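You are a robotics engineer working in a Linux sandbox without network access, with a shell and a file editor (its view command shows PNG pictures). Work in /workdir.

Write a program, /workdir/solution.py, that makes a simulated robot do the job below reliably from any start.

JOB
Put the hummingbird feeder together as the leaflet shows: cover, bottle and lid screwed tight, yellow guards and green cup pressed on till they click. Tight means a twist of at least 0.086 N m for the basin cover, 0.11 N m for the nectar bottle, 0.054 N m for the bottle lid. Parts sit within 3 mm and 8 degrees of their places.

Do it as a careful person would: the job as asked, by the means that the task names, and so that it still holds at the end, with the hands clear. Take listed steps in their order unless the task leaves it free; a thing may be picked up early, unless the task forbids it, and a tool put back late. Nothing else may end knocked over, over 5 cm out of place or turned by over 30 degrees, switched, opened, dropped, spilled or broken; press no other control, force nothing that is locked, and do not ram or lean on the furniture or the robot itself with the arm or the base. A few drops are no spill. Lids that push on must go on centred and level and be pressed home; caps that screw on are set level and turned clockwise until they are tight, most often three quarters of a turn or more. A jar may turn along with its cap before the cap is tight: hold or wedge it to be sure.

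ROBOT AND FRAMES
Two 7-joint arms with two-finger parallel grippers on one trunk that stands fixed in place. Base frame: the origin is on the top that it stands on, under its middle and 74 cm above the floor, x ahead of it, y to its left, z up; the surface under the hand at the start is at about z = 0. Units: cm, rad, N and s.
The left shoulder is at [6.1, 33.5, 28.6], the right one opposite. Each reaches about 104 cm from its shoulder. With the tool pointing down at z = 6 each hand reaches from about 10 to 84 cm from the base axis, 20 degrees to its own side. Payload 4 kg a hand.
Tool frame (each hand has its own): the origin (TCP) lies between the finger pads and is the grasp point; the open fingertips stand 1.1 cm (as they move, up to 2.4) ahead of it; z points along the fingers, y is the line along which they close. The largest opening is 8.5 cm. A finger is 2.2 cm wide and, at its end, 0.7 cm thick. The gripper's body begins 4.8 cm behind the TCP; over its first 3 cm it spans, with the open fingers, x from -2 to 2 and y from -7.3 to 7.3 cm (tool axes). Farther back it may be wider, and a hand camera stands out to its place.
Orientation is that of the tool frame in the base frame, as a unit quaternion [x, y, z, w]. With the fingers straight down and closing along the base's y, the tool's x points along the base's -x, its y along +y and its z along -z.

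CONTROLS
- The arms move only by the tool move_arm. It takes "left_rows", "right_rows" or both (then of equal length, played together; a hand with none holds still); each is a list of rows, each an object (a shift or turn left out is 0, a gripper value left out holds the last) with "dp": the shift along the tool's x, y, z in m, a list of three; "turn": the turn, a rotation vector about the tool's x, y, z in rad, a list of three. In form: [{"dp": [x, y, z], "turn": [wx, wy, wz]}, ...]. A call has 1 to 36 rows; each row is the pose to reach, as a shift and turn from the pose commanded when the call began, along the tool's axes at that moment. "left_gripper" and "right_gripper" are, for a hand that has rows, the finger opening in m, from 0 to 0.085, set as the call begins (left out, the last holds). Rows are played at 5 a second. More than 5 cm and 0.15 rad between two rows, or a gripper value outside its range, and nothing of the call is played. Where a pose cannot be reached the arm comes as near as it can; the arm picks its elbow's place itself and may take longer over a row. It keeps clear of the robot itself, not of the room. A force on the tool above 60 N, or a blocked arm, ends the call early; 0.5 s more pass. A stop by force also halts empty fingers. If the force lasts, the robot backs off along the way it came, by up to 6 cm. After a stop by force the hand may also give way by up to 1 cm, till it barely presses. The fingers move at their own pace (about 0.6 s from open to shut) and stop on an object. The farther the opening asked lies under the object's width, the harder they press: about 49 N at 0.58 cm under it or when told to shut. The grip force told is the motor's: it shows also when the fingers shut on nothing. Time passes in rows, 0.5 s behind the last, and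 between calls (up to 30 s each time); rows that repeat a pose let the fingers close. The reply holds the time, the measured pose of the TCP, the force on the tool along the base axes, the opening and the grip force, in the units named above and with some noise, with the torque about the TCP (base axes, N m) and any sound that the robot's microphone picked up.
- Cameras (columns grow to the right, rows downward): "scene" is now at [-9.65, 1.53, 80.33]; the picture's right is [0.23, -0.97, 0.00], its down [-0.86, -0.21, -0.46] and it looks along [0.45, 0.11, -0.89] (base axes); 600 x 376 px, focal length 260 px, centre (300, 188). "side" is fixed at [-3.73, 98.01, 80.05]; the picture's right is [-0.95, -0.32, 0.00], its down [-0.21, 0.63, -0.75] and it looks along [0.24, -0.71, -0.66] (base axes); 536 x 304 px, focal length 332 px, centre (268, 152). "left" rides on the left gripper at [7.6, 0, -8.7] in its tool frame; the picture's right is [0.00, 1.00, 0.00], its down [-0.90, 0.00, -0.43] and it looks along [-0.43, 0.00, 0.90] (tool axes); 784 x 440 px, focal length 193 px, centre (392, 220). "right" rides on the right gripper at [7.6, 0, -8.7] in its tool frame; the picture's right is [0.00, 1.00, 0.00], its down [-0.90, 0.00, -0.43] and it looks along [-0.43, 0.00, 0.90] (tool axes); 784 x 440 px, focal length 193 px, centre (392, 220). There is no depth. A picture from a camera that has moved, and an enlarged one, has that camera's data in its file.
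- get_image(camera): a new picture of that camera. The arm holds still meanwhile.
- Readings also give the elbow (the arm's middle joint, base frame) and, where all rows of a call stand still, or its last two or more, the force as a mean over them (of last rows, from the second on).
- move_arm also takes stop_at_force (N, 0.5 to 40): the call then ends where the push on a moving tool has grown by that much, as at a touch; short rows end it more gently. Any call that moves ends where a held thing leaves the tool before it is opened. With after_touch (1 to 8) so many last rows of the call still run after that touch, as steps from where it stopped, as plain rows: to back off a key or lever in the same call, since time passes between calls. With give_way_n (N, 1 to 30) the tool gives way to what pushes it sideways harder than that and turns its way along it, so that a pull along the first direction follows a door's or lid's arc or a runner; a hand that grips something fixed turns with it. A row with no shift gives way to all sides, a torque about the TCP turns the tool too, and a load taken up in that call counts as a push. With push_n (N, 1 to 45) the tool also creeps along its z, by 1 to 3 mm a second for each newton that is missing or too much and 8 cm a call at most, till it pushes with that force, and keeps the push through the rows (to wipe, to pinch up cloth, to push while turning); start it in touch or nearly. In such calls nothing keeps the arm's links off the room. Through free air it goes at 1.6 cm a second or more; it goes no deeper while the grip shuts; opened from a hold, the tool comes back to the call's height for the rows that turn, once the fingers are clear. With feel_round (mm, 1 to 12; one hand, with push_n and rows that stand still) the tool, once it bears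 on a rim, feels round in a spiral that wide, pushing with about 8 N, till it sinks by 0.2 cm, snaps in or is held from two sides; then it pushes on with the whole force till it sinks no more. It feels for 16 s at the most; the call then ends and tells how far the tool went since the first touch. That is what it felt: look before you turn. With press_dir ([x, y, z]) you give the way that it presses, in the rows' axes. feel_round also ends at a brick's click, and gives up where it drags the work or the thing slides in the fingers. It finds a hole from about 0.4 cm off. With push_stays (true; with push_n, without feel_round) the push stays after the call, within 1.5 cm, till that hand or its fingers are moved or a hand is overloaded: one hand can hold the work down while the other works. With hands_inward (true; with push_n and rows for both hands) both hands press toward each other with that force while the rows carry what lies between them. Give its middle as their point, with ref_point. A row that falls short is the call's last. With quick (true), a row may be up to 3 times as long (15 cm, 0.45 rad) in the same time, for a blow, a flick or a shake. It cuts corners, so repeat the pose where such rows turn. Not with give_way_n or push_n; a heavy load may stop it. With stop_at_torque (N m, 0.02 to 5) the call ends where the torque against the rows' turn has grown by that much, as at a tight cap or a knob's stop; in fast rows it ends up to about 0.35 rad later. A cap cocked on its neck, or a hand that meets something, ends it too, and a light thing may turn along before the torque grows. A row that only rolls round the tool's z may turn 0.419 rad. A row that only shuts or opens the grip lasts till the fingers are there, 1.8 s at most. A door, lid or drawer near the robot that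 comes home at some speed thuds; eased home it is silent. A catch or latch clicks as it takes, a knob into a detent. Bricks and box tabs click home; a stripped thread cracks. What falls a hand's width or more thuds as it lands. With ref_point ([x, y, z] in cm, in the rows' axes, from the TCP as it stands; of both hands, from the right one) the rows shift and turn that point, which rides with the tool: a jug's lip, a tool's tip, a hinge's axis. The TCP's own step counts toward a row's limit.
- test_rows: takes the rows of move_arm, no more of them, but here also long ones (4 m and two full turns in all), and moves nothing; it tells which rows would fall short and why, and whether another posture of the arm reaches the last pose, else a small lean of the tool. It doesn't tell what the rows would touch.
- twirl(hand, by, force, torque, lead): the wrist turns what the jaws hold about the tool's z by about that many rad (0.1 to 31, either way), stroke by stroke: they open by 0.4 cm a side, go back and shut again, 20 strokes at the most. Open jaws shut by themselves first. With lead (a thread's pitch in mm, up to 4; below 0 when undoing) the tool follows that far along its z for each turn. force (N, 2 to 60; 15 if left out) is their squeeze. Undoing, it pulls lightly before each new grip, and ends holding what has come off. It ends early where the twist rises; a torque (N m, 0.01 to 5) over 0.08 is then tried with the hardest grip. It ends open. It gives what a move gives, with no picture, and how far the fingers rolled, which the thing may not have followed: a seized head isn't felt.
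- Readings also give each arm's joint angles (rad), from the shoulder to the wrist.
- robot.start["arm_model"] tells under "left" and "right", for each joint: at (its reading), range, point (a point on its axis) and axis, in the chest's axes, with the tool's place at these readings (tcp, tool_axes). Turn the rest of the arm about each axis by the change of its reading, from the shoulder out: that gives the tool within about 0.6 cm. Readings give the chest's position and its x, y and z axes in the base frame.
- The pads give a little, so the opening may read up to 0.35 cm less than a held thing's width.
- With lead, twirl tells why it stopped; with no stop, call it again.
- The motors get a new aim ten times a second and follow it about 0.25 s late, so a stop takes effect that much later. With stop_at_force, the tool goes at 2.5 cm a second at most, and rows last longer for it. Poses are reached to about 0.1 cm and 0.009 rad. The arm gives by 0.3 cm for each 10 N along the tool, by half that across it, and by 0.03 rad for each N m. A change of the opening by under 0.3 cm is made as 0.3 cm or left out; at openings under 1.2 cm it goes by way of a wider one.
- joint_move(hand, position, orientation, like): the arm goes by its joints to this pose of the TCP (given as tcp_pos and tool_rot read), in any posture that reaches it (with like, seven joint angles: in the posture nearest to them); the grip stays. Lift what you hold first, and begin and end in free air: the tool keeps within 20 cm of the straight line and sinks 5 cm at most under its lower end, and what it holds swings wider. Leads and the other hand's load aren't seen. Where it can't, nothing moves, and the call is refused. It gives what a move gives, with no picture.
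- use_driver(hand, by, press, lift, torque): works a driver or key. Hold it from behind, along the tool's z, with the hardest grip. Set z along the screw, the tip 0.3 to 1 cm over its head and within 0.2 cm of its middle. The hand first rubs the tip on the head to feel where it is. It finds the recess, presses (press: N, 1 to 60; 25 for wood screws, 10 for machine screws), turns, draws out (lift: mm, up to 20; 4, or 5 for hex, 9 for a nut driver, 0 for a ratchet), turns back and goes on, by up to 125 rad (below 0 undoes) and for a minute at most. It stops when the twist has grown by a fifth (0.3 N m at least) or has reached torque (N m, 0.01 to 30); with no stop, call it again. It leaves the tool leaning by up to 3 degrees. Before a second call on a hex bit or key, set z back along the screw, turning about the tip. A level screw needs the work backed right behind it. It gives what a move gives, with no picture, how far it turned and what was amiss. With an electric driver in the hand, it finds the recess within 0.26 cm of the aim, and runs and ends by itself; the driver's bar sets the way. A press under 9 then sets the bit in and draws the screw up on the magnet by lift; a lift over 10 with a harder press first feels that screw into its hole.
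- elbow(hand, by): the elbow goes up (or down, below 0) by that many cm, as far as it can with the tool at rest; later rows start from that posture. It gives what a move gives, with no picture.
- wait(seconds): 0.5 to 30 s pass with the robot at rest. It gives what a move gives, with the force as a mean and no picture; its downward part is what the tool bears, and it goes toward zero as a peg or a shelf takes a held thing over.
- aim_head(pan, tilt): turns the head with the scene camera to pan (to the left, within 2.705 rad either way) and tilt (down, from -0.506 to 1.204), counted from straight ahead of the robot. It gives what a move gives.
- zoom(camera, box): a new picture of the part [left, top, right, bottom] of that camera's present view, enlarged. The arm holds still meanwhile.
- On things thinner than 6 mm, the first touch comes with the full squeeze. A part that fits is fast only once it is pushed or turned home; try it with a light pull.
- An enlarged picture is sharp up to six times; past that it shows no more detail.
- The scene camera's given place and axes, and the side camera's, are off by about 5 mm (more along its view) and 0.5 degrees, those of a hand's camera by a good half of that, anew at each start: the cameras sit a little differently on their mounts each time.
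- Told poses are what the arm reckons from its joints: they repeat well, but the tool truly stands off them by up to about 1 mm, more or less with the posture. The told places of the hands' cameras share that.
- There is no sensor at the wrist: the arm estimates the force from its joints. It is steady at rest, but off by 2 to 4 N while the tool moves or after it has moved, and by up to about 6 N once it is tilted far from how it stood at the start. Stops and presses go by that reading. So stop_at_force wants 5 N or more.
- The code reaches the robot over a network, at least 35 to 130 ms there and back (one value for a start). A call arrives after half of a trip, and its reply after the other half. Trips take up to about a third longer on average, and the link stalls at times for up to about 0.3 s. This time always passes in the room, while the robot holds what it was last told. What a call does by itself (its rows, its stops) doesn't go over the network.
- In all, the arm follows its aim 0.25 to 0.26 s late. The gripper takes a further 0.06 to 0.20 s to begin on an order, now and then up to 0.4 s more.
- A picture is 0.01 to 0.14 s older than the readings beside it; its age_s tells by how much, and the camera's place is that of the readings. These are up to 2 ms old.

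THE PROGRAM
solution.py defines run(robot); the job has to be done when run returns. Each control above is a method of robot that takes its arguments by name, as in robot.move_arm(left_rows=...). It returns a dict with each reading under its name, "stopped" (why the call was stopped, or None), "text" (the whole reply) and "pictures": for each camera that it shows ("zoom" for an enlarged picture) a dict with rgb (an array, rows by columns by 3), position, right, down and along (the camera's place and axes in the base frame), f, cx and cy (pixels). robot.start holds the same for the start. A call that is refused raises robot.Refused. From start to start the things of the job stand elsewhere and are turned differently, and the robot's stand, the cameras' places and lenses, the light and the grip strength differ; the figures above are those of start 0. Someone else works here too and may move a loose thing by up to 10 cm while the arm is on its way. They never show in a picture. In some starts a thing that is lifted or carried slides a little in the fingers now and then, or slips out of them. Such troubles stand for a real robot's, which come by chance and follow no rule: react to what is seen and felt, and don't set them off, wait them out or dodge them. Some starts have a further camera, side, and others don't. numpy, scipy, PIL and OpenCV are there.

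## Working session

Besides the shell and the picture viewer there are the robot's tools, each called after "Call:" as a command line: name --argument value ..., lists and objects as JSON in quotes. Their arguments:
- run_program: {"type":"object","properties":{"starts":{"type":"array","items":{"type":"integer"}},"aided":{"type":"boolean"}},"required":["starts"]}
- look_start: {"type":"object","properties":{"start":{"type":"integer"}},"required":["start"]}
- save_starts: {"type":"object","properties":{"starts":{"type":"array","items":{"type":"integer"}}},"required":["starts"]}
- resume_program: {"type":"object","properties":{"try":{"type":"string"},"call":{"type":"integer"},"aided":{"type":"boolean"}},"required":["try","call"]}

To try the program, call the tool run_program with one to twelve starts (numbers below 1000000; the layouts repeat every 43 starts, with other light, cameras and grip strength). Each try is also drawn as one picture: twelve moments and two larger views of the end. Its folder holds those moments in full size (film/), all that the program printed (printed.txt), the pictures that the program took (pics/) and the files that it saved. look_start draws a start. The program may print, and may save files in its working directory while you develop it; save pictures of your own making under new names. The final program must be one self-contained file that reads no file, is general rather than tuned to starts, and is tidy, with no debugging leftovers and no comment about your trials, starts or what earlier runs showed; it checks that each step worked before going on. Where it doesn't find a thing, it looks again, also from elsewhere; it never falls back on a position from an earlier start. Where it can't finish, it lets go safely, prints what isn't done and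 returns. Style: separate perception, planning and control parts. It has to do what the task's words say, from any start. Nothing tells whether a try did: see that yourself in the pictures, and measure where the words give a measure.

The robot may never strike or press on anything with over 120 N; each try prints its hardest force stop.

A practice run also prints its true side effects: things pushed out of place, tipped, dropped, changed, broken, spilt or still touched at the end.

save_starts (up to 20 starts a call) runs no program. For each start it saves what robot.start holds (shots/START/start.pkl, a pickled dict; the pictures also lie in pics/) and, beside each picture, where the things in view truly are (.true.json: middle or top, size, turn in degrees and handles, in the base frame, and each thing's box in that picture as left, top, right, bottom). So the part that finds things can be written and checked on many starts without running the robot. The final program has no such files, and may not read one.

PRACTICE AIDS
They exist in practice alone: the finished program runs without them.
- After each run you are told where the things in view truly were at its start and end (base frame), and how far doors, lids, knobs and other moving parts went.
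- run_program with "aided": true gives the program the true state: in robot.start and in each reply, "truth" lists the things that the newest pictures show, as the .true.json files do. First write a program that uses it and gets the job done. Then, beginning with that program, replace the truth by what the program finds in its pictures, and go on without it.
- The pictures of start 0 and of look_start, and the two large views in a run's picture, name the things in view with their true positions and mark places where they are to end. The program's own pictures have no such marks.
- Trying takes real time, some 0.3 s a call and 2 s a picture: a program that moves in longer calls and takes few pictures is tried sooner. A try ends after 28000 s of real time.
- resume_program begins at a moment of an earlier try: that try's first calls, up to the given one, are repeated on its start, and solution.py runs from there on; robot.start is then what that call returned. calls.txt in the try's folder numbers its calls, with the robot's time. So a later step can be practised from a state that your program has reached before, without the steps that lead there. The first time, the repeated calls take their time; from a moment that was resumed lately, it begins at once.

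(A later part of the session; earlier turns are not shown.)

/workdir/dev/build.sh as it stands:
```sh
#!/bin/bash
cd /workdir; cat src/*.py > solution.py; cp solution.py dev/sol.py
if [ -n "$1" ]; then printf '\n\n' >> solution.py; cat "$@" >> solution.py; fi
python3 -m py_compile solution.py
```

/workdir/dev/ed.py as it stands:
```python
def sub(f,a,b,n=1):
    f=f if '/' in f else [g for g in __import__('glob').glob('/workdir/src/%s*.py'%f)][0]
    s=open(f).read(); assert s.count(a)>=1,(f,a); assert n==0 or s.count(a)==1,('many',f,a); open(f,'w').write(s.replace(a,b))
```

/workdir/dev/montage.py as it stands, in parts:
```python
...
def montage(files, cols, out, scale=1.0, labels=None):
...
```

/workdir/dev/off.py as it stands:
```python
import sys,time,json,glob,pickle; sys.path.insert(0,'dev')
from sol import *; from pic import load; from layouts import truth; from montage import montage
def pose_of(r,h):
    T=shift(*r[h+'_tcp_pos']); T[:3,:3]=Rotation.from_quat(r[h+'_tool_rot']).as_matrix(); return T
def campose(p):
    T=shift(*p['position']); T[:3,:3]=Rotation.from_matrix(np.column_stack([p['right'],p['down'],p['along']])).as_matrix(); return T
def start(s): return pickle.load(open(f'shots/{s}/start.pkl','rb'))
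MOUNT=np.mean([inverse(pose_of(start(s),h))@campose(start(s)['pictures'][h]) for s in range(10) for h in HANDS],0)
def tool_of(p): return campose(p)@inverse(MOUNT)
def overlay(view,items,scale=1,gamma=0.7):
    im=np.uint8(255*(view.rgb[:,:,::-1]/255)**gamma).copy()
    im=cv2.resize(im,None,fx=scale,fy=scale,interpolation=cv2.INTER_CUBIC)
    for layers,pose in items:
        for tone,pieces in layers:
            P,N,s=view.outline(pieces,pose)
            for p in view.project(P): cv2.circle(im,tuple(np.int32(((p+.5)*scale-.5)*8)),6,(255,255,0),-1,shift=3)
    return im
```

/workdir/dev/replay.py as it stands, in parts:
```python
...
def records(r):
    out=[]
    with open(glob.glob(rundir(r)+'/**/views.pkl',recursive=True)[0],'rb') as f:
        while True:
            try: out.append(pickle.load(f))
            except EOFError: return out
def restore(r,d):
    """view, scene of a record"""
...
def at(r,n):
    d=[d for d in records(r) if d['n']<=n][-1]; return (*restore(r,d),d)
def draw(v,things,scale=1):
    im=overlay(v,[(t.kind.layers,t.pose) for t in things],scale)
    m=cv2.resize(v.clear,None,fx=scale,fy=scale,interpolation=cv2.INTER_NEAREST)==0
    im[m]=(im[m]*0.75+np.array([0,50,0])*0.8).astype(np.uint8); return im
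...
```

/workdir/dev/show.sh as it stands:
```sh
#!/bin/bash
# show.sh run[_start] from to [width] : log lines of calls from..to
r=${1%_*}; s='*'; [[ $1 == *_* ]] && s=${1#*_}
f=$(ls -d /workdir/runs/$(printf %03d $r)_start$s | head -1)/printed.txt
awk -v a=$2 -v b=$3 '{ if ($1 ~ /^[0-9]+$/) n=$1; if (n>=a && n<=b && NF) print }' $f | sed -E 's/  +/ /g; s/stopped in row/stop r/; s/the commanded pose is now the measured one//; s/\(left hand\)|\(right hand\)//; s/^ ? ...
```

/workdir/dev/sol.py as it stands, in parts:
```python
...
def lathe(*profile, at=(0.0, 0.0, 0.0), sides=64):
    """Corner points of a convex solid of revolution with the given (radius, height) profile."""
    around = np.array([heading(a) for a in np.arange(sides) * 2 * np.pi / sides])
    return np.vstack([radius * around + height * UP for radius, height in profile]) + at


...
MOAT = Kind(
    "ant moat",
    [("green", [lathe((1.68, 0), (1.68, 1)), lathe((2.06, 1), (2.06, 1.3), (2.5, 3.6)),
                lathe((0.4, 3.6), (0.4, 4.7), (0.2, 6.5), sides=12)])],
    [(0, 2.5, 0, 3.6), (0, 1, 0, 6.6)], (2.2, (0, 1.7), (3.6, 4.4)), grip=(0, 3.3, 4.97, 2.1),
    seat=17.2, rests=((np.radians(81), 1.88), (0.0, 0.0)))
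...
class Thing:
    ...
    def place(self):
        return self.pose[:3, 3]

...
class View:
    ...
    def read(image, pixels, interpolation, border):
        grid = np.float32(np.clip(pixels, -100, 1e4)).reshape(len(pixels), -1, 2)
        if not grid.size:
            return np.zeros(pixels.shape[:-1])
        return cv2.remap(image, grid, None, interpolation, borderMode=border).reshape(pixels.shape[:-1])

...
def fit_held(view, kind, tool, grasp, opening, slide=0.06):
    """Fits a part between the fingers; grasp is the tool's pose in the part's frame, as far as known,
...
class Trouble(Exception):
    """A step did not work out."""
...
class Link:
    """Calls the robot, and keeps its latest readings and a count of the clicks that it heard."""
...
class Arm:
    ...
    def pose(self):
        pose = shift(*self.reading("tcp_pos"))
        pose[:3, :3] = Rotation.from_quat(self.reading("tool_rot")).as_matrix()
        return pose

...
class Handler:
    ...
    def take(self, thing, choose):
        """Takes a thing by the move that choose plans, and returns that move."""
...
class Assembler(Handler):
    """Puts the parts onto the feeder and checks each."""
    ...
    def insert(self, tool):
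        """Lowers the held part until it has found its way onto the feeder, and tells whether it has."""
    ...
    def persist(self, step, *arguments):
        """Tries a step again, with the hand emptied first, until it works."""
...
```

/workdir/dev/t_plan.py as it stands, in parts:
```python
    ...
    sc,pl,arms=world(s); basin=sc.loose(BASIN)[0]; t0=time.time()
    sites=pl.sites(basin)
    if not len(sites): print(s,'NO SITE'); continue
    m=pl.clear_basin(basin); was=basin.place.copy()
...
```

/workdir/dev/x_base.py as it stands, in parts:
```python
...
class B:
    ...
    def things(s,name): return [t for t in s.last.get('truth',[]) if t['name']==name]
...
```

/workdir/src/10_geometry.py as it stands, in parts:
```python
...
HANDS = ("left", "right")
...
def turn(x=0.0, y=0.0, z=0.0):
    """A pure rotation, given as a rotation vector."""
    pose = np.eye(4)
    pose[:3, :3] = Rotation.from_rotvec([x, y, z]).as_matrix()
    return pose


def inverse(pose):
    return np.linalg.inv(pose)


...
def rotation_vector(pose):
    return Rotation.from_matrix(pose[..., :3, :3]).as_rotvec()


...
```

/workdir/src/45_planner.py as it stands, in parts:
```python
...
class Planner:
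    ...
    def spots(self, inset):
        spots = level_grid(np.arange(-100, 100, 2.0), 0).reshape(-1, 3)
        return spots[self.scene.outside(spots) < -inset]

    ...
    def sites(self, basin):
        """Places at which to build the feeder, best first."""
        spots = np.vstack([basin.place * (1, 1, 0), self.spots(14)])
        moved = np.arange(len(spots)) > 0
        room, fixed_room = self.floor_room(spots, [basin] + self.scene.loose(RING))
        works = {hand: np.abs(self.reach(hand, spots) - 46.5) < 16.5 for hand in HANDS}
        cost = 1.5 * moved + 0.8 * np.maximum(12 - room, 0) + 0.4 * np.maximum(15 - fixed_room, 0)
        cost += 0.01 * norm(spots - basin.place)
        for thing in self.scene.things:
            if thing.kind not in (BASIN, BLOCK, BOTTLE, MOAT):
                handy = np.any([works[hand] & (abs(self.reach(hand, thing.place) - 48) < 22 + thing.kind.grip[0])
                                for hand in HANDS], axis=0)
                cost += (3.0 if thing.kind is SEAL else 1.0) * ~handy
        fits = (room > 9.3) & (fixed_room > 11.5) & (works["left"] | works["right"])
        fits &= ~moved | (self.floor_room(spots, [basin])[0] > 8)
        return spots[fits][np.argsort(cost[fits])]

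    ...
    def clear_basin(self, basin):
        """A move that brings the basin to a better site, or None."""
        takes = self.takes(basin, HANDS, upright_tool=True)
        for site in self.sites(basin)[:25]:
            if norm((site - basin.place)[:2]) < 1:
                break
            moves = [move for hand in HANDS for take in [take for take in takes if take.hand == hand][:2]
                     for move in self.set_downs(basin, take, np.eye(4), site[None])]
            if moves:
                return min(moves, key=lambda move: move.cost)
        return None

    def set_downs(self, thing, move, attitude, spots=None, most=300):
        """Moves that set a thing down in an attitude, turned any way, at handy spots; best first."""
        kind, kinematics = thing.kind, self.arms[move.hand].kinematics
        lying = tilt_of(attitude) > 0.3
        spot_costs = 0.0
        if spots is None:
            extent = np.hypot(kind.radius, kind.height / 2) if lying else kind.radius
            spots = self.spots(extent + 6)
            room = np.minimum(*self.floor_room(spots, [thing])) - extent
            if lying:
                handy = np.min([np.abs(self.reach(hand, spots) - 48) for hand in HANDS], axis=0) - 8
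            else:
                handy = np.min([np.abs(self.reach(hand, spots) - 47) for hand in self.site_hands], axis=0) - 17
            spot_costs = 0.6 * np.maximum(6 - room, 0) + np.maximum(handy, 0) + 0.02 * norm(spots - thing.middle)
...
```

View /workdir/view/m.png

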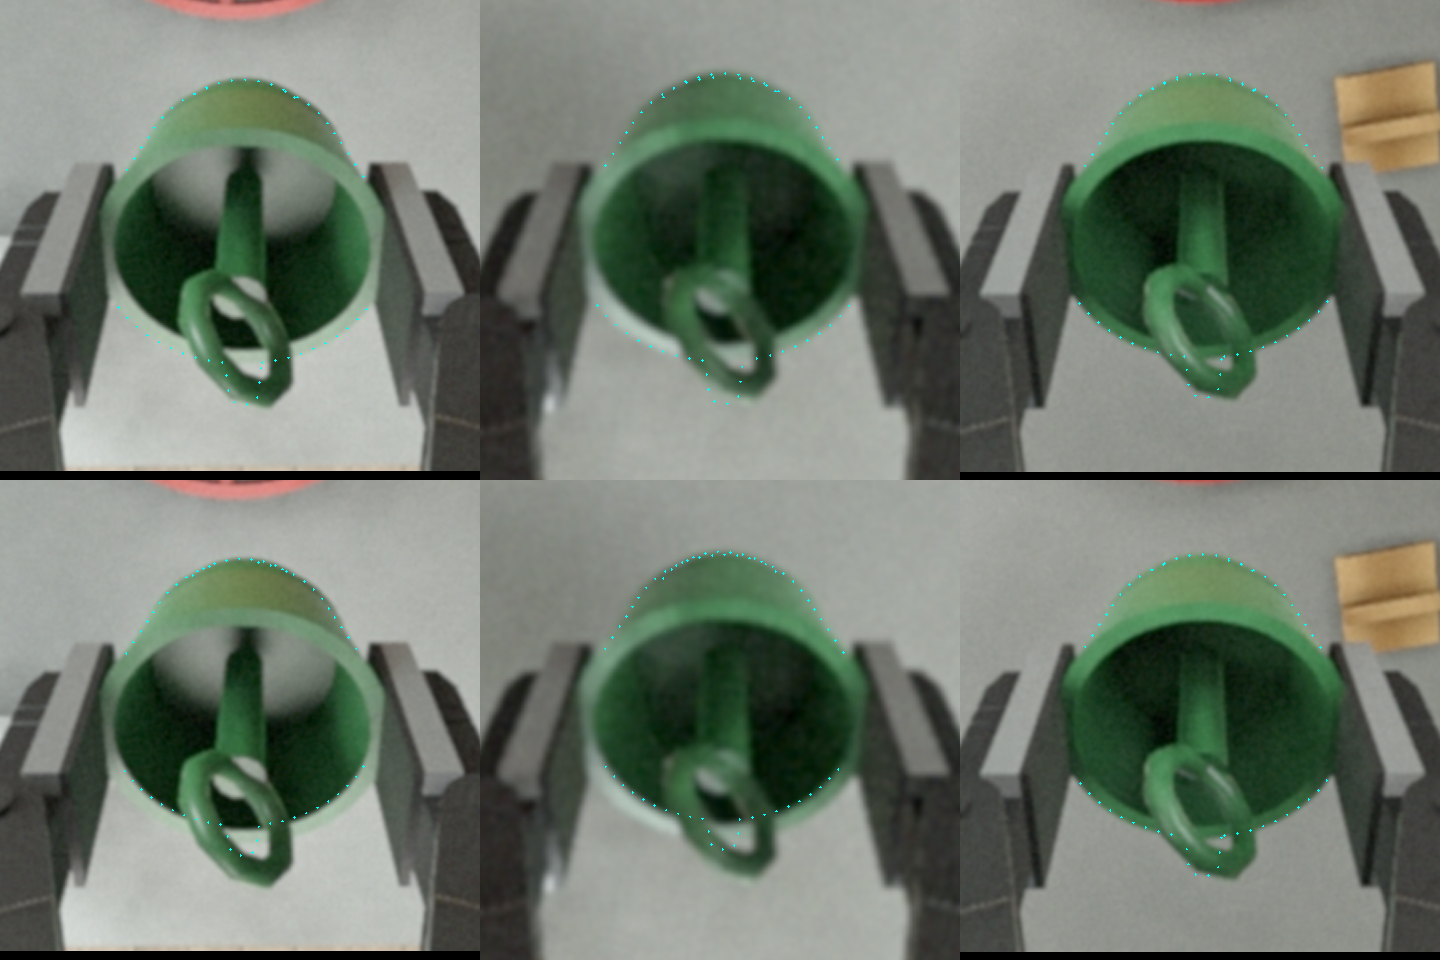

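```bash
cd /workdir && python3 - <<'E'
import sys; sys.path.insert(0,'dev')
from ed import sub
sub('20','''    seat=17.2, rests=((np.radians(81), 1.88), (0.0, 0.0)))''','''    seat=17.2, rests=((np.radians(81), 1.88), (0.0, 0.0)), details=(("dark", [lathe((2.27, 3.6))]),))''')
E
dev/build.sh; python3 dev/t_held.py 49_0 | grep moat; export OMP_NUM_THREADS=1; python3 dev/t_plan.py $(seq 0 21) > /tmp/a 2>&1 & OMP_NUM_THREADS=1 python3 dev/t_plan.py $(seq 22 42) > /tmp/b 2>&1; wait; cat /tmp/a /tmp/b | cut -c1-250
```

```text
49_0 468 moat | [-0.12 -0.01 -0.04] [-0.  -1.8] 0.57 | [-0.22 -0.02  0.17] [-0.1 -0.7] 0.69
49_0 485 moat | [-0.04  0.    0.02] [0.  1.1] 0.45 | [-0.18  0.02  0.27] [0. 1.] 0.60
49_0 486 moat | [-0.06  0.   -0.01] [0.  1.1] 0.71 | [ 0.04  0.   -0.24] [0.  0.8] 0.69
49_0 489 moat | [-0.01 -0.01 -0.01] [-0.1  1.8] 0.98 | [ 0.1  -0.01 -0.26] [-0.1  1.3] 0.95
49_0 490 moat | [-0.02 -0.01 -0.01] [-0.1  1.6] 0.98 | [ 0.09 -0.01 -0.26] [-0.1  1.2] 0.95
49_0 493 moat | [-0.07  0.    0.03] [ 0.  -1.2] 0.71 | [-0.28  0.01  0.33] [-0.   0.7] 0.75
49_0 508 moat | [ 0.04 -0.    0.03] [-0.   1.4] 0.75 | [ 0.18 -0.01 -0.35] [0.  0.6] 0.74
49_0 509 moat | [ 0.02 -0.01 -0.  ] [0. 1.] 1.00 | [ 0.02 -0.01  0.01] [-0.  1.] 1.00
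49_0 512 moat | [ 0.04 -0.01  0.04] [-0.1  1.3] 0.77 | [-0.09 -0.02  0.26] [-0.   1.2] 0.86
49_0 513 moat | [ 0.02 -0.01 -0.  ] [-0.1  0.8] 0.94 | [ 0.03 -0.01 -0.03] [-0.1  0.8] 0.94
49_0 516 moat | [ 0.04 -0.01  0.02] [-0.   1.2] 0.61 | [-0.17  0.01  0.45] [-0.1  1.4] 0.78
49_0 532 moat | [ 0.06 -0.01  0.03] [0.1 1.6] 0.80 | [-0.03 -0.    0.17] [-0.   1.6] 0.81
49_0 533 moat | [ 0.03  0.   -0.  ] [-0.   1.3] 0.92 | [ 0.04  0.   -0.03] [-0.   1.2] 0.92
49_0 536 moat | [-0.03  0.    0.03] [-0.   1.4] 0.61 | [-0.13  0.03  0.16] [-0.2  0.9] 0.67
49_0 537 moat | [-0.09 -0.01 -0.  ] [-0.1  0.7] 0.83 | [-0.01 -0.   -0.18] [-0.1  0.4] 0.77
49_0 540 moat | [-0.11  0.03  0.01] [-0.2  1. ] 0.73 | [-0.13  0.03  0.03] [-0.2  1. ] 0.72
0 site [34. 22.] moved lr room 13.5| bottle:r15>75(4) moat:l15>66(4) 3s
1 site [18. 27.] STUCK r room 10.5| ring:l0>0(2)NODELIVERY cover:l0>0(2) flower:l0>0(1) flower:NODELIVERY guard:NODELIVERY bottle:l30>60(4) moat:l30>51(3) 4s
2 site [ 34. -22.] moved lr room 12.0| bottle:r45>45(4) moat:r45>36(3) 3s
3 site [52.  1.]  lr room 10.2| cover:r45>45(4) bottle:r45>45(4) moat:r30>51(4) 4s
4 site [50. -2.] moved lr room 12.9| cover:r30>30(3) bottle:l15>75(3) lid:l15>15(3) moat:r30>51(3) 5s
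5 site [34. 21.]  lr room 13.6| guard:r30>30(4) bottle:r30>60(4) moat:l17>17(6)l30>51(5) 6s
6 site [19. 18.]  r room 14.7| cover:l15>15(4) flower:l0>0(1) bottle:l15>75(4) moat:r45>36(3) 3s
7 site [54.  6.] moved lr room 13.4| bottle:l0>0(1)l45>45(4) moat:r45>36(3) 5s
8 site [34. 48.] moved l room 22.5| flower:r15>15(3) flower:r0>0(1) guard:c4 bottle:r30>60(3) moat:l45>36(4) 4s
9 site [36. 10.]  lr room 10.8| bottle:r15>75(5) moat:l30>51(3) 3s
10 site [56.  4.] moved lr room 11.5| cover:l45>45(3) flower:l15>15(2) bottle:l45>45(4) moat:l30>51(3) 4s
11 site [54.  8.]  lr room 15.6| cover:r45>45(4) bottle:l45>45(4) moat:r45>36(3) 3s
12 site [15. 22.] STUCK r room 10.2| ring:NODELIVERY cover:l0>0(1) flower:r30>30(4) flower:NODELIVERY flower:l0>0(1)NODELIVERY guard:r15>15(1) guard:l0>0(1) guard:NODELIVERY bottle:l15>15(3)l15>75(5) moat:l34>51(6) 7s
13 site [18. 62.] moved l room 15.4| flower:r0>0(1) bottle:r23>75(7) moat:r15>66(4) 3s
14 site [46. -8.] moved lr room 10.7| bottle:l23>75(9) moat:l45>36(3) 3s
15 site [19. 19.] STUCK r room 12.1| cover:l0>0(2) flower:c4 guard:l0>0(1) bottle:l15>15(2)l23>75(6) moat:r45>36(3) 5s
16 site [56. 10.] moved l room 13.2| flower:r30>30(2) flower:r0>0(1) bottle:l15>75(3) moat:l45>36(3) 4s
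17 site [45.  3.]  lr room 11.0| cover:l45>45(3) flower:l15>15(3) bottle:l15>75(5) moat:l30>51(3) 4s
18 site [32. 16.] moved lr room 12.3| bottle:r45>45(4) moat:l45>36(3) 3s
19 site [51. -3.]  lr room 10.1| cover:l55>55(4) flower:r15>15(2) bottle:r45>45(4) moat:r30>51(3) 5s
20 site [18. 14.]  r room 10.9| cover:l15>15(3) flower:l0>0(1) bottle:r45>45(4) lid:l0>0(1) moat:r45>36(3) 5s
21 site [48. -8.] moved lr room 12.2| flower:r30>30(3) flower:r15>15(1) bottle:l15>75(3) moat:r30>51(5) 4s
22 site [28. 10.] moved lr room 11.4| cover:r45>45(3) flower:l15>15(2) bottle:l45>45(4) moat:l45>36(3) 4s
23 site [55.  5.]  lr room 16.0| cover:r55>55(5) bottle:l45>45(4) moat:l30>51(3) 3s
24 site [ 34. -20.] moved lr room 13.4| bottle:l23>75(8) moat:r45>36(3) 3s
25 site [ 30. -12.] moved lr room 11.6| flower:r30>30(3) bottle:r15>75(3) moat:l30>51(3) 4s
26 site [62. 18.] moved l room 12.6| cover:l55>55(5) bottle:r30>60(4) moat:l45>36(3) 3s
27 site [54.  0.]  lr room 12.2| cover:l45>45(3) bottle:l30>60(4) moat:r30>51(5) 4s
28 site [13. 16.] STUCK r room 11.1| cover:l0>0(2) bottle:r45>45(4) lid:l0>0(1) moat:r0>0(3)l45>36(3) 6s
29 site [36. 10.] moved lr room 12.1| bottle:r45>45(4) moat:l55>26(3) 3s
30 site [ 32. -18.] moved lr room 9.9| flower:r15>15(3) bottle:r45>45(4) moat:l34>51(7) 4s
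31 site [50.  6.]  lr room 12.7| cover:r45>45(4) bottle:r15>75(6) moat:l15>15(1)l22>66(8) 5s
32 site [26. -6.] moved lr room 10.1| guard:r30>30(3) bottle:l45>45(4) moat:l45>36(3) 4s
33 site [ 34. -10.] moved lr room 10.7| bottle:l30>60(4) moat:r30>51(3) 3s
34 site [41. 51.]  l room 19.9| flower:c4 bottle:r45>45(4) moat:l45>36(3) 2s
35 site [48. -6.] moved lr room 12.0| guard:r30>30(2) bottle:l30>60(4) moat:l45>36(3) 4s
36 site [20.  2.] moved lr room 10.6| bottle:r45>45(4) moat:l30>51(3) 3s
37 site [52. 12.]  l room 13.7| cover:l55>55(5) bottle:l15>75(3) moat:l45>36(3) 3s
38 site [44. 11.]  lr room 11.4| cover:r30>30(2) flower:l30>30(2) flower:c5 guard:l45>45(5) bottle:r30>60(5) moat:l45>36(3) 5s
39 site [33. 18.]  lr room 10.2| flower:l30>30(2) bottle:l15>75(3) moat:r15>66(4) 4s
40 site [ 50. -10.]  lr room 9.8| cover:r45>45(3) bottle:l45>45(4) moat:r30>51(3) 4s
41 site [60. -8.]  r room 12.0| ring:l0>0(3) cover:r45>45(4) bottle:l45>45(4) moat:l15>66(4) 4s
42 site [50.  3.]  lr room 10.5| cover:l45>45(3) flower:l30>30(2) bottle:l45>45(4) moat:r45>36(3) 4s
```

```bash
cd /workdir && cat > /tmp/t.py <<'E'
import sys; sys.path.insert(0,'dev')
from replay import *
np.set_printoptions(precision=2,suppress=True,linewidth=200)
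D=[at('49_0',n) for n in (485,489,493,508,512,516,532,536,540)]
for h in (3.5,3.6,3.7):
  for ri in (2.2,2.25,2.3):
    MOAT.details=(("dark",[lathe((ri,h))]),); R=[]
    for v,sc,d in D:
        tool,_,op=d['arms'][d['hand']]; a,b=[fit_held(v,MOAT,tool,d['grasp'],op,s) for s in (.06,1)]
        R.append([np.degrees(rotation_vector(inverse(tool)@a.pose@turn(x=np.pi)@turn(z=0)))[1]*0+np.degrees((inverse(tool)@a.pose)[0,2]),a.score,(b.middle-a.middle)@tool[:3,2]])
    R=np.array(R); print(h,ri,'tilt',R[:,0].round(1),'s %.2f'%R[:,1].mean(),'dz',R[:,2])
E
python3 /tmp/t.py; python3 - <<'E'
import sys; sys.path.insert(0,'/workdir/dev')
from ed import sub
sub('45','''        """Places at which to build the feeder, best first."""''','''        """Places at which to build the feeder, the basin's own first, and their costs."""''')
sub('45','''        return spots[fits][np.argsort(cost[fits])]''','''        return spots, np.where(fits, cost, np.inf)''')
s=open('/workdir/src/45_planner.py').read()
a,b=s.index('        takes = self.takes(basin, HANDS, upright_tool=True)'),s.index('    def set_downs')
s=s[:a]+'''        spots, costs = self.sites(basin)
        takes, better = self.takes(basin, HANDS, upright_tool=True), costs < costs[0]
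        moves = [move for hand in HANDS for take in [take for take in takes if take.hand == hand][:2]
                 for move in self.set_downs(basin, take, np.eye(4), spots[better], 2 * costs[better])[:1]]
        return min(moves, key=lambda move: move.cost, default=None)

'''+s[b:]
open('/workdir/src/45_planner.py','w').write(s)
sub('45','attitude, spots=None, most=300):','attitude, spots=None, spot_costs=0.0, most=300):')
sub('45','''        spot_costs = 0.0
''','')
sub('/workdir/dev/t_plan.py','''    sites=pl.sites(basin)
''','''    sites,cs=pl.sites(basin); sites=sites[np.argsort(cs)][:np.isfinite(cs).sum()]
''')
E
dev/build.sh; OMP_NUM_THREADS=1 python3 dev/t_plan.py 1 12 15 28 6 20 34 | cut -c1-250
```

```text
3.5 2.2 tilt [-0.5 -1.4 -0.2 -1.2 -0.8 -1.2 -0.9 -0.2 -0.2] s 0.78 dz [-0.02 -0.19  0.02 -0.65  0.01  0.1  -0.06 -0.15 -0.15]
3.5 2.25 tilt [-0.7 -1.9 -0.  -2.  -1.9 -2.1 -1.7 -0.8 -0.8] s 0.77 dz [ 0.06 -0.37  0.11 -0.57  0.08  0.22  0.03 -0.04 -0.13]
3.5 2.3 tilt [ 0.4 -2.4  1.6 -2.8 -2.8 -2.5 -2.6 -1.7 -1.6] s 0.74 dz [ 0.1  -0.49  0.13 -0.48  0.14  0.35  0.07  0.06 -0.04]
3.6 2.2 tilt [-0.3 -0.7  0.1 -0.7 -0.5 -1.  -0.4 -0.   0.1] s 0.81 dz [ 0.07 -0.06  0.12 -0.52  0.06  0.22  0.02 -0.   -0.1 ]
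3.6 2.25 tilt [-0.9 -1.3 -0.4 -1.6 -1.3 -1.3 -1.2 -0.7 -0.6] s 0.77 dz [ 0.19 -0.21  0.23 -0.44  0.16  0.37  0.1   0.09 -0.01]
3.6 2.3 tilt [-0.  -1.8  1.1 -1.8 -1.9 -1.6 -1.8 -1.7 -1.5] s 0.63 dz [ 0.31 -0.36  0.36 -0.29  0.3   0.52  0.11  0.22  0.06]
3.7 2.2 tilt [ 0.2 -0.1  0.5 -0.   0.3  0.1  0.4 -0.1  0.4] s 0.76 dz [ 0.23  0.08  0.24 -0.36  0.2   0.37  0.12  0.19 -0.02]
3.7 2.25 tilt [-0.2 -0.7  0.4 -0.5 -0.3 -0.4 -0.3 -1.2 -0.4] s 0.63 dz [ 0.37 -0.08  0.41 -0.25  0.35  0.52  0.03  0.25  0.06]
3.7 2.3 tilt [-0.7 -1.2  0.1 -0.8 -0.6 -0.9 -0.8 -0.6 -0.5] s 0.68 dz [ 0.51 -0.22  0.56 -0.1   0.56  0.68 -0.12  0.39  0.17]
1 site [20.  6.] moved lr room 9.4| bottle:l30>60(4) moat:l30>51(3) 3s
12 site [-22.  -6.] moved lr room 18.9| flower:r30>30(3) bottle:l15>15(3)l15>75(5) moat:l34>51(5) 5s
15 site [19. 19.] STUCK r room 12.1| cover:l0>0(2) flower:c4 guard:l0>0(1) bottle:l15>15(2)l23>75(6) moat:r45>36(3) 5s
28 site [13. 16.] STUCK r room 11.1| cover:l0>0(2) bottle:r45>45(4) lid:l0>0(1) moat:r0>0(3)l45>36(3) 5s
6 site [19. 18.]  r room 14.7| cover:l15>15(4) flower:l0>0(1) bottle:l15>75(4) moat:r45>36(3) 3s
20 site [18. 14.]  r room 10.9| cover:l15>15(3) flower:l0>0(1) bottle:r45>45(4) lid:l0>0(1) moat:r45>36(3) 4s
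34 site [41. 51.]  l room 19.9| flower:c4 bottle:r45>45(4) moat:l45>36(3) 3s
```

```bash
cd /workdir && python3 - <<'E'
import sys; sys.path.insert(0,'/workdir/dev')
from ed import sub
sub('20','lathe((2.27, 3.6))','lathe((2.19, 3.6))')
sub('45','''        fits = (room > 9.3) & (fixed_room > 11.5) & (works["left"] | works["right"])''','''        fits = (room > 9.3) & (fixed_room > 11.5) & (works["left"] | works["right"]) & (spots[:, 0] > 5)''')
E
dev/build.sh; OMP_NUM_THREADS=1 python3 dev/t_plan.py $(seq 0 21) > /tmp/a 2>&1 & OMP_NUM_THREADS=1 python3 dev/t_plan.py $(seq 22 42) > /tmp/b 2>&1; wait; cat /tmp/a /tmp/b | grep "FAIL\|NODEL\|STUCK\|NO SITE\|Error\|^12 " | cut -c1-250; cat /tmp/a /tmp/b | cut -d'|' -f1 | sed 's/site//; s/room//; s/moved/m/' | tr -s ' ' | tr '\n' ';'; dev/show.sh 50_34 128 140 150; cat dev/build.sh
cat > dev/e_survey.py <<'E'
def _run(robot):
    a = Assembler(Link(robot)); a.persist(a.begin)
E
```

```text
12 site [ 28. -26.] moved l room 9.5| flower:r30>30(4) bottle:l15>15(3)r45>45(4) moat:l34>51(5) 4s
15 site [19. 19.] STUCK r room 12.1| cover:l0>0(2) flower:c4 guard:l0>0(1) bottle:l15>15(2)l23>75(6) moat:r45>36(3) 5s
28 site [13. 16.] STUCK r room 11.1| cover:l0>0(2) bottle:r45>45(4) lid:l0>0(1) moat:r0>0(3)l45>36(3) 6s
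0 [34. 22.] m lr 13.5;1 [20. 6.] m lr 9.4;2 [ 34. -22.] m lr 12.0;3 [52. 1.] lr 10.2;4 [50. -2.] m lr 12.9;5 [34. 21.] lr 13.6;6 [19. 18.] r 14.7;7 [54. 6.] m lr 13.4;8 [ 40. -14.] m lr 9.8;9 [36. 10.] lr 10.8;10 [56. 4.] m lr 11.5;11 [54. 8.] lr 15.6;12 [ 28. -26.] m l 9.5;13 [ 28. -24.] m l 12.6;14 [46. -8.] m lr 10.7;15 [19. 19.] STUCK r 12.1;16 [56. 10.] m l 13.2;17 [45. 3.] lr 11.0;18 [32. 16.] m lr 12.3;19 [51. -3.] lr 10.1;20 [18. 14.] r 10.9;21 [48. -8.] m lr 12.2;22 [28. 10.] m lr 11.4;23 [55. 5.] lr 16.0;24 [ 34. -20.] m lr 13.4;25 [ 30. -12.] m lr 11.6;26 [62. 18.] m l 12.6;27 [54. 0.] lr 12.2;28 [13. 16.] STUCK r 11.1;29 [36. 10.] m lr 12.1;30 [ 32. -18.] m lr 9.9;31 [50. 6.] lr 12.7;32 [26. -6.] m lr 10.1;33 [ 34. -10.] m lr 10.7;34 [41. 51.] l 19.9;35 [48. -6.] m lr 12.0;36 [20. 2.] m lr 10.6;37 [52. 12.] l 13.7;38 [44. 11.] lr 11.4;39 [33. 18.] lr 10.2;40 [ 50. -10.] lr 9.8;41 [60. -8.] r 12.0;42 [50. 3.] lr 10.5;128 . l 2r [44.71,53.31,8.24] F [-0.6,2.6,-1.5] Tz 0.07 w 2.67 g 45.3 
129 . l 5r [44.64,53.32,8.26] F [0.1,1.6,-2.7] Tz -0.02 w 2.67 g 45.9 
130 . l 5r [44.69,53.36,8.33] F [-0.9,2.5,-2.9] Tz -0.03 w 2.67 g 45.9 
131 . l 5r [44.73,53.27,8.3] F [-0.8,2.6,-2.8] Tz -0.19 w 2.67 g 46.0 
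132 . l 10r {saf: 6} [44.68,53.27,6.3] F [-1.1,1.7,-1.7] Tz -0.13 w 2.67 g 46.0 
133 . l 2r {gripper: 0.0357} [44.68,53.27,6.29] F [-1.4,1.3,-1.6] Tz -0.15 w 3.55 g 0.1 
134 . l 4r [44.63,53.25,10.88] F [-0.5,2.1,-3.0] Tz -0.1 w 3.55 g 0.1 
134 > inspect flower [44.77 53.28] z3.80 y-177 t0.0 s0.98 TRUE [44.8,53.3] y-116.0 t0 z[3.8,4.6]
135 < track_feeder True cover [40.63 51.73] z2.58 y21 t0.0 s1.00 TRUE [40.7,51.7] y111.0 t0 z[2.6,5.5] best 0.83 
135 < inspect None flower [44.73 53.33] z3.80 y-176 t0.0 s0.98 TRUE [44.8,53.3] y-116.0 t0 z[3.8,4.6] 
135 > mount port flower
135 > fetch flower [70.88 -5.89] z0.00 y23 t0.0 s0.86 TRUE [42.2,47.7] y33.0 t0 z[3.8,4.6]
135 < next_move None 
135 !! TROUBLE fetch the port flower cant be brought to the feeder
135 > mount port flower
135 > fetch flower [70.88 -5.89] z0.00 y23 t0.0 s0.86 TRUE [42.2,47.7] y33.0 t0 z[3.8,4.6]
135 < next_move None 
135 !! TROUBLE fetch the port flower cant be brought to the feeder
135 > mount port flower
135 > fetch flower [70.88 -5.89] z0.00 y23 t0.0 s0.86 TRUE [42.2,47.7] y33.0 t0 z[3.8,4.6]
135 < next_move None 
135 !! TROUBLE fetch the port flower cant be brought to the feeder
135 > mount port flower
135 > fetch flower [70.88 -5.89] z0.00 y23 t0.0 s0.86 TRUE [42.2,47.7] y33.0 t0 z[3.8,4.6]
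135 < next_move None 
135 !! TROUBLE fetch the port flower cant be brought to the feeder
135 > mount port flower
135 > fetch flower [70.88 -5.89] z0.00 y23 t0.0 s0.86 TRUE [42.2,47.7] y33.0 t0 z[3.8,4.6]
135 < next_move None 
135 !! TROUBLE fetch the port flower cant be brought to the feeder
135 > mount port flower
135 > fetch flower [70.88 -5.89] z0.00 y23 t0.0 s0.86 TRUE [42.2,47.7] y33.0 t0 z[3.8,4.6]
135 < next_move None 
135 !! TROUBLE fetch the port flower cant be brought to the feeder
Not done: port flower,bee guard,seal ring,nectar bottle,bottle lid,ant moat; the port flower cant be brought to the feeder.
136 . l J [42.67,32.85,76.08] F [0.9,1.3,0.6] Tz -0.28 w 3.55 g 0.1 
TROUBLES [87 the port flower slipped out of the fingers,"135 the port flower cant be brought to the feeder","135 the port flower cant be brought to th
END calls 136 t 225.3 mounted 6
#!/bin/bash
cd /workdir; cat src/*.py > solution.py; cp solution.py dev/sol.py
if [ -n "$1" ]; then printf '\n\n' >> solution.py; cat "$@" >> solution.py; fi
python3 -m py_compile solution.py
```

```bash
cd /workdir && python3 - <<'E'
import sys; sys.path.insert(0,'/workdir/dev')
from ed import sub
sub('55','''        self.scene.things.remove(thing)
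        self.scene.refuted.append(thing)
        raise Trouble(f"the {thing.kind.name} is not where it was")''','''        self.scene.refute(thing)
        raise Trouble(f"the {thing.kind.name} is not where it was")''')
sub('55','''        raise Trouble(f"the {thing.kind.name} can't be brought to the feeder")''','''        self.scene.refute(thing)
        raise Trouble(f"the {thing.kind.name} can't be brought to the feeder")''')
sub('35','''    def find_furniture(''','''    def refute(self, thing):
        """Forgets a thing; the like of it will need more proof at that place."""
        self.things.remove(thing)
        self.refuted.append(thing)

    def find_furniture(''')
E
dev/build.sh dev/log.py dev/e_survey.py
```

```text
(no output)
```

Call:
run_program --starts '[44,48]' --aided true

```text
start 44: the program ran to its end; ended at 143 s after 126 calls; force stops 0; side effects: none; picture: runs/051_start44/film.png
truly, at the start (base frame, cm): feeder basin middle [18.5, 26.9, 1.7], turned -90.0 degrees; perch ring middle [30.0, 46.5, 0.5], turned 177.0 degrees; port flower middle [15.8, -11.4, 0.4], turned 163.0 degrees; port flower middle [34.7, 31.3, 0.4], turned 170.0 degrees; port flower middle [29.4, 20.1, 0.4], turned -73.0 degrees; port flower middle [35.6, 20.8, 0.4], turned -107.0 degrees; seal ring middle [43.1, 15.9, 1.5], turned -85.0 degrees; basin cover middle [20.5, 72.0, 1.5], turned 7.0 degrees; bee guard middle [34.7, -24.5, 0.7], turned -31.0 degrees; bee guard middle [34.1, 15.0, 0.7], turned 42.0 degrees; bee guard middle [35.5, -15.6, 0.7], turned 68.0 degrees; nectar bottle middle [25.9, -15.4, 2.6], turned 157.0 degrees; bottle lid middle [31.4, 0.6, 1.2], turned -135.0 degrees; ant moat middle [52.3, -3.9, 2.4],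 turned -120.0 degrees; leaflet middle [55.2, 50.6, 13.3], turned -98.0 degrees; drying block middle [43.1, 15.9, 0.7], turned -85.0 degrees
truly, at the end (base frame, cm): feeder basin middle [18.5, 26.9, 1.7], turned -90.0 degrees; perch ring middle [30.0, 46.5, 0.5], turned 177.0 degrees; port flower middle [15.8, -11.4, 0.4], turned 163.0 degrees; port flower middle [34.7, 31.3, 0.4], turned 170.0 degrees; port flower middle [29.4, 20.1, 0.4], turned -73.0 degrees; port flower middle [35.6, 20.8, 0.4], turned -107.0 degrees; seal ring middle [43.1, 15.9, 1.5], turned -85.0 degrees; basin cover middle [20.5, 72.0, 1.5], turned 7.0 degrees; bee guard middle [17.0, 15.7, 0.7], turned -97.0 degrees; bee guard middle [34.7, -24.5, 0.7], turned -31.0 degrees; bee guard middle [34.1, 15.0, 0.7], turned 42.0 degrees; bee guard middle [35.5, -15.6, 0.7], turned 68.0 degrees; nectar bottle middle [25.9, -15.4, 2.6], turned 157.0 degrees; bottle lid middle [31.4, 0.6, 1.2], turned -135.0 degrees; ant moat middle [52.3, -3.9, 2.4], turned -120.0 degrees; drying block middle [43.1, 15.9, 0.7], turned -85.0 degrees
                                       
                                                                                                                                                      
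                                                                                                                                                      
                                                                                                                                                      
                                                                                                                                                      
                                                                                                                                                      
                                                                                                                                                      
                                                                                                                                                      
                                                                                                                                                      
                                                                                                                                                      
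                                                                                                                                                      
                                                                                                                                                      
                                                                                                                                                      
                                                                                                                                                      
                                                                                                                                                      
                                                                                                                                                      
                                                                                                                                                      
TROUBLES []
END calls 126 t 142.6 mounted 0

start 48: the program ran to its end; ended at 146 s after 126 calls; force stops 0; side effects: none; picture: runs/051_start48/film.png
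truly, at the start (base frame, cm): feeder basin middle [34.3, 21.0, 1.7], turned 149.0 degrees; perch ring middle [36.4, 45.2, 0.5], turned 117.0 degrees; port flower middle [28.0, -0.4, 0.4], turned -55.0 degrees; port flower middle [19.2, -23.5, 0.4], turned 61.0 degrees; port flower middle [30.9, 6.3, 0.4], turned -83.0 degrees; port flower middle [18.6, -0.4, 0.4], turned -172.0 degrees; seal ring middle [39.6, 2.4, 1.5], turned -95.0 degrees; basin cover middle [32.9, 67.3, 1.5], turned 29.0 degrees; bee guard middle [24.1, 7.0, 0.7], turned 103.0 degrees; bee guard middle [37.7, -28.5, 0.7], turned 166.0 degrees; nectar bottle middle [47.2, -13.5, 2.6], turned 22.0 degrees; bottle lid middle [17.2, 17.9, 1.2], turned -62.0 degrees; ant moat middle [7.0, -8.8, 2.4], turned -146.0 degrees; drying block middle [39.6, 2.4, 0.7], turned -95.0 degrees; leaflet middle [61.7, 37.4, 13.3], turned -91.0 degrees
truly, at the end (base frame, cm): feeder basin middle [34.3, 21.0, 1.7], turned 149.0 degrees; perch ring middle [36.4, 45.2, 0.5], turned 117.0 degrees; port flower middle [28.0, -0.4, 0.4], turned -55.0 degrees; port flower middle [19.2, -23.5, 0.4], turned 61.0 degrees; port flower middle [30.9, 6.3, 0.4], turned -83.0 degrees; port flower middle [18.6, -0.4, 0.4], turned -172.0 degrees; seal ring middle [39.6, 2.4, 1.5], turned -95.0 degrees; basin cover middle [32.9, 67.3, 1.5], turned 29.0 degrees; bee guard middle [13.7, 30.2, 0.7], turned 51.0 degrees; bee guard middle [13.3, -2.6, 0.7], turned 31.0 degrees; bee guard middle [24.1, 7.0, 0.7], turned 103.0 degrees; bee guard middle [37.7, -28.5, 0.7], turned 166.0 degrees; nectar bottle middle [47.2, -13.5, 2.6], turned 22.0 degrees; bottle lid middle [17.2, 17.9, 1.2], turned -62.0 degrees; ant moat middle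 [7.0, -8.8, 2.4], turned -146.0 degrees; drying block middle [39.6, 2.4, 0.7], turned -95.0 degrees
                                       
                                                                                                                                                      
                                                                                                                                                      
                                                                                                                                                      
                                                                                                                                                      
                                                                                                                                                      
                                                                                                                                                      
                                                                                                                                                      
                                                                                                                                                      
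                                                                                                                                                      
                                                                                                                                                      
                                                                                                                                                      
                                                                                                                                                      
                                                                                                                                                      
                                                                                                                                                      
                                                                                                                                                      
                                                                                                                                                      
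TROUBLES []
END calls 126 t 145.3 mounted 0
```

```bash
cd /workdir && dev/show.sh 51_44 0 50 150 | head -60; dev/show.sh 51_48 0 126 150 | grep -o "missing.*" | uniq -c; python3 - <<'E'
import sys; sys.path.insert(0,'dev')
from replay import *
ims=[]
for r in ('51_44','51_48'):
    R=records(r); print([ (d['n'],d['camera'],d['shape'],round(d['focal'])) for d in R[:8]])
    for d in R[4:8]:
        v,sc=restore(r,d); im=draw(v,restore(r,R[9])[1].things); ims.append(cv2.resize(im,(960,600),interpolation=cv2.INTER_AREA))
montage(ims,4,'view/m.png',0.52)
E
```

```text
1 < fit_pads [ 0.08 0.02 -0.23] 
2 < fit_pads [-0.02 0.07 0.5 ] 
2 < find_leaflet P([46.02 51.77 0. ] y-7) (11.1s cpu)
2 < find_table P([27. 28. 0.] y-0) (1.6s cpu)
2 > search
3 . l J [42.68,32.85,76.14] F [-1.9,1.7,0.6] Tz -0.11 w 8.52 g 0.0 
4 . r J [32.75,-7.87,76.13] F [1.0,0.4,1.9] Tz -0.07 w 8.52 g 0.0 
9 < find_table P([27. 28. 0.] y-0) (1.6s cpu)
25 < survey None 
 ring [30.28 45.8 ] z0.00 y42 t0.0 s1.67 TRUE [30.0,46.5] y177.0 t0 z[0.0,1.0]
 basin [18.69 27.03] z0.00 y0 t0.0 s1.35 TRUE [18.5,26.9] y-90.0 t0 z[0.0,3.4]
 lid [31.61 0.6 ] z0.00 y0 t0.0 s1.29 TRUE [31.4,0.6] y-135.0 t0 z[0.0,2.4]
 bottle [ 25.8 -15.29] z2.60 y113 t90.0 s1.28 TRUE [25.9,-15.4] y157.0 t90 z[0.0,5.2]
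 moat [52.72 -4.05] z1.88 y-0 t81.0 s1.06 TRUE [52.3,-3.9] y-120.0 t81 z[-1.1,6.0]
 cover [20.48 72.56] z0.00 y7 t0.0 s0.90 TRUE [20.5,72.0] y7.0 t0 z[0.0,2.9]
 guard [34.36 15.07] z0.00 y0 t0.0 s1.80 
 flower [29.64 20.27] z0.00 y-13 t0.0 s1.78 TRUE [29.4,20.1] y-73.0 t0 z[0.0,0.8]
 flower [35.87 20.79] z-0.00 y13 t0.0 s1.78 TRUE [35.6,20.8] y-107.0 t0 z[0.0,0.8]
 flower [34.92 31.29] z0.00 y-10 t0.0 s1.74 TRUE [34.7,31.3] y170.0 t0 z[0.0,0.8]
 guard [ 35.62 -15.69] z0.00 y0 t0.0 s1.35 
 guard [ 34.82 -24.6 ] z0.00 y0 t0.0 s1.35 
 flower [ 16.09 -12.24] z0.00 y-18 t0.0 s1.32 TRUE [15.8,-11.4] y163.0 t0 z[0.0,0.8]
 guard [17.22 15.89] z0.00 y0 t0.0 s1.02 
 ring [44.41 16.13] z0.00 y0 t0.0 s0.72 TRUE [43.1,15.9] y-85.0 t0 z[1.3,1.7] missing [drying block] (10.5s cpu)
31 < survey None 
 ring [30.28 45.8 ] z0.00 y42 t0.0 s2.36 TRUE [30.0,46.5] y177.0 t0 z[0.0,1.0]
 basin [18.42 26.94] z0.00 y0 t0.0 s2.10 TRUE [18.5,26.9] y-90.0 t0 z[0.0,3.4]
 lid [31.38 0.45] z0.00 y0 t0.0 s2.04 TRUE [31.4,0.6] y-135.0 t0 z[0.0,2.4]
 bottle [ 25.8 -15.29] z2.60 y113 t90.0 s1.75 TRUE [25.9,-15.4] y157.0 t90 z[0.0,5.2]
 moat [52.72 -4.05] z1.88 y-0 t81.0 s1.73 TRUE [52.3,-3.9] y-120.0 t81 z[-1.1,6.0]
 cover [20.48 72.56] z0.00 y7 t0.0 s1.64 TRUE [20.5,72.0] y7.0 t0 z[0.0,2.9]
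 guard [34.16 14.93] z0.00 y0 t0.0 s2.55 TRUE [34.1,15.0] y42.0 t0 z[0.0,1.4]
 flower [29.64 20.27] z0.00 y-13 t0.0 s2.49 TRUE [29.4,20.1] y-73.0 t0 z[0.0,0.8]
 flower [35.87 20.79] z-0.00 y13 t0.0 s2.47 TRUE [35.6,20.8] y-107.0 t0 z[0.0,0.8]
 flower [34.92 31.29] z0.00 y-10 t0.0 s2.42 TRUE [34.7,31.3] y170.0 t0 z[0.0,0.8]
 guard [ 35.32 -15.79] z0.00 y0 t0.0 s2.10 TRUE [35.5,-15.6] y68.0 t0 z[0.0,1.4]
 flower [ 15.76 -11.31] z0.00 y-18 t0.0 s1.71 TRUE [15.8,-11.4] y163.0 t0 z[0.0,0.8]
 guard [ 34.82 -24.6 ] z0.00 y0 t0.0 s1.65 TRUE [34.7,-24.5] y-31.0 t0 z[0.0,1.4]
 guard [16.99 15.75] z0.00 y0 t0.0 s1.65 TRUE [34.1,15.0] y42.0 t0 z[0.0,1.4]
 ring [44.41 16.13] z0.00 y0 t0.0 s1.11 TRUE [43.1,15.9] y-85.0 t0 z[1.3,1.7] missing [drying block] (3.4s cpu)
37 < survey None 
 ring [30.28 45.8 ] z0.00 y42 t0.0 s2.76 TRUE [30.0,46.5] y177.0 t0 z[0.0,1.0]
 basin [18.69 27.03] z0.00 y0 t0.0 s2.54 TRUE [18.5,26.9] y-90.0 t0 z[0.0,3.4]
 lid [31.84 0.65] z0.00 y0 t0.0 s2.49 TRUE [31.4,0.6] y-135.0 t0 z[0.0,2.4]
 bottle [ 26.16 -15.4 ] z2.60 y113 t90.0 s2.20 TRUE [25.9,-15.4] y157.0 t90 z[0.0,5.2]
 moat [52.94 -4.01] z1.88 y-1 t81.0 s2.18 TRUE [52.3,-3.9] y-120.0 t81 z[-1.1,6.0]
 cover [20.48 72.56] z0.00 y7 t0.0 s1.64 TRUE [20.5,72.0] y7.0 t0 z[0.0,2.9]
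 guard [34.59 15.14] z0.00 y0 t0.0 s3.00 TRUE [17.0,15.7] y-97.0 t0 z[0.0,1.4]
 flower [29.64 20.27] z0.00 y-13 t0.0 s2.92 TRUE [29.4,20.1] y-73.0 t0 z[0.0,0.8]
 flower [35.87 20.79] z-0.00 y13 t0.0 s2.91 TRUE [35.6,20.8] y-107.0 t0 z[0.0,0.8]
 flower [35.19 31.55] z0.00 y-11 t0.0 s2.87 TRUE [34.7,31.3] y170.0 t0 z[0.0,0.8]
 guard [ 35.87 -15.65] z0.00 y0 t0.0 s2.55 TRUE [17.0,15.7] y-97.0 t0 z[0.0,1.4]
 flower [ 15.94 -11.27] z0.00 y-17 t0.0 s2.46 TRUE [15.8,-11.4] y163.0 t0 z[0.0,0.8]
 guard [ 35.09 -24.57] z0.00 y0 t0.0 s2.10 TRUE [17.0,15.7] y-97.0 t0 z[0.0,1.4]
 guard [17.4 15.93] z0.00 y0 t0.0 s2.10 TRUE [17.0,15.7] y-97.0 t0 z[0.0,1.4]
 ring [44.59 16.22] z0.00 y0 t0.0 s1.32 TRUE [43.1,15.9] y-85.0 t0 z[1.3,1.7] missing [drying block] (3.5s cpu)
38 . l J [18.27,-0.82,32.0] F [-0.7,2.7,0.9] Tz 0.1 w 8.52 g 0.1 
48 < survey None 
 basin [18.89 27.1 ] z0.00 y0 t0.0 s3.41 TRUE [18.5,26.9] y-90.0 t0 z[0.0,3.4]
 ring [30.28 45.8 ] z0.00 y42 t0.0 s3.13 TRUE [30.0,46.5] y177.0 t0 z[0.0,1.0]
      1 missing [drying block] (10.6s cpu)
      1 missing [drying block] (3.4s cpu)
      1 missing [drying block] (3.5s cpu)
      1 missing [drying block] (6.4s cpu)
      1 missing [drying block] (7.6s cpu)
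      1 missing [drying block] (8.0s cpu)
      1 missing [drying block] (8.8s cpu)
      1 missing [drying block] (9.2s cpu)
      1 missing [drying block] (9.4s cpu)
      1 missing [drying block] (9.6s cpu)
      1 missing [drying block] (10.7s cpu)
[(6, 'scene', (376, 600), 233), (7, 'left', (440, 784), 193), (8, 'right', (440, 784), 193), (9, 'side', (304, 536), 386), (13, 'scene', (752, 1082), 538), (17, 'left', (757, 1568), 901), (21, 'right', (880, 1388), 752), (25, 'side', (608, 960), 985)]
[(6, 'scene', (376, 600), 267), (7, 'left', (440, 784), 193), (8, 'right', (440, 784), 193), (9, 'side', (304, 536), 342), (13, 'scene', (752, 1125), 594), (17, 'left', (762, 1568), 901), (21, 'right', (880, 1378), 658), (25, 'side', (608, 1021), 738)]
```

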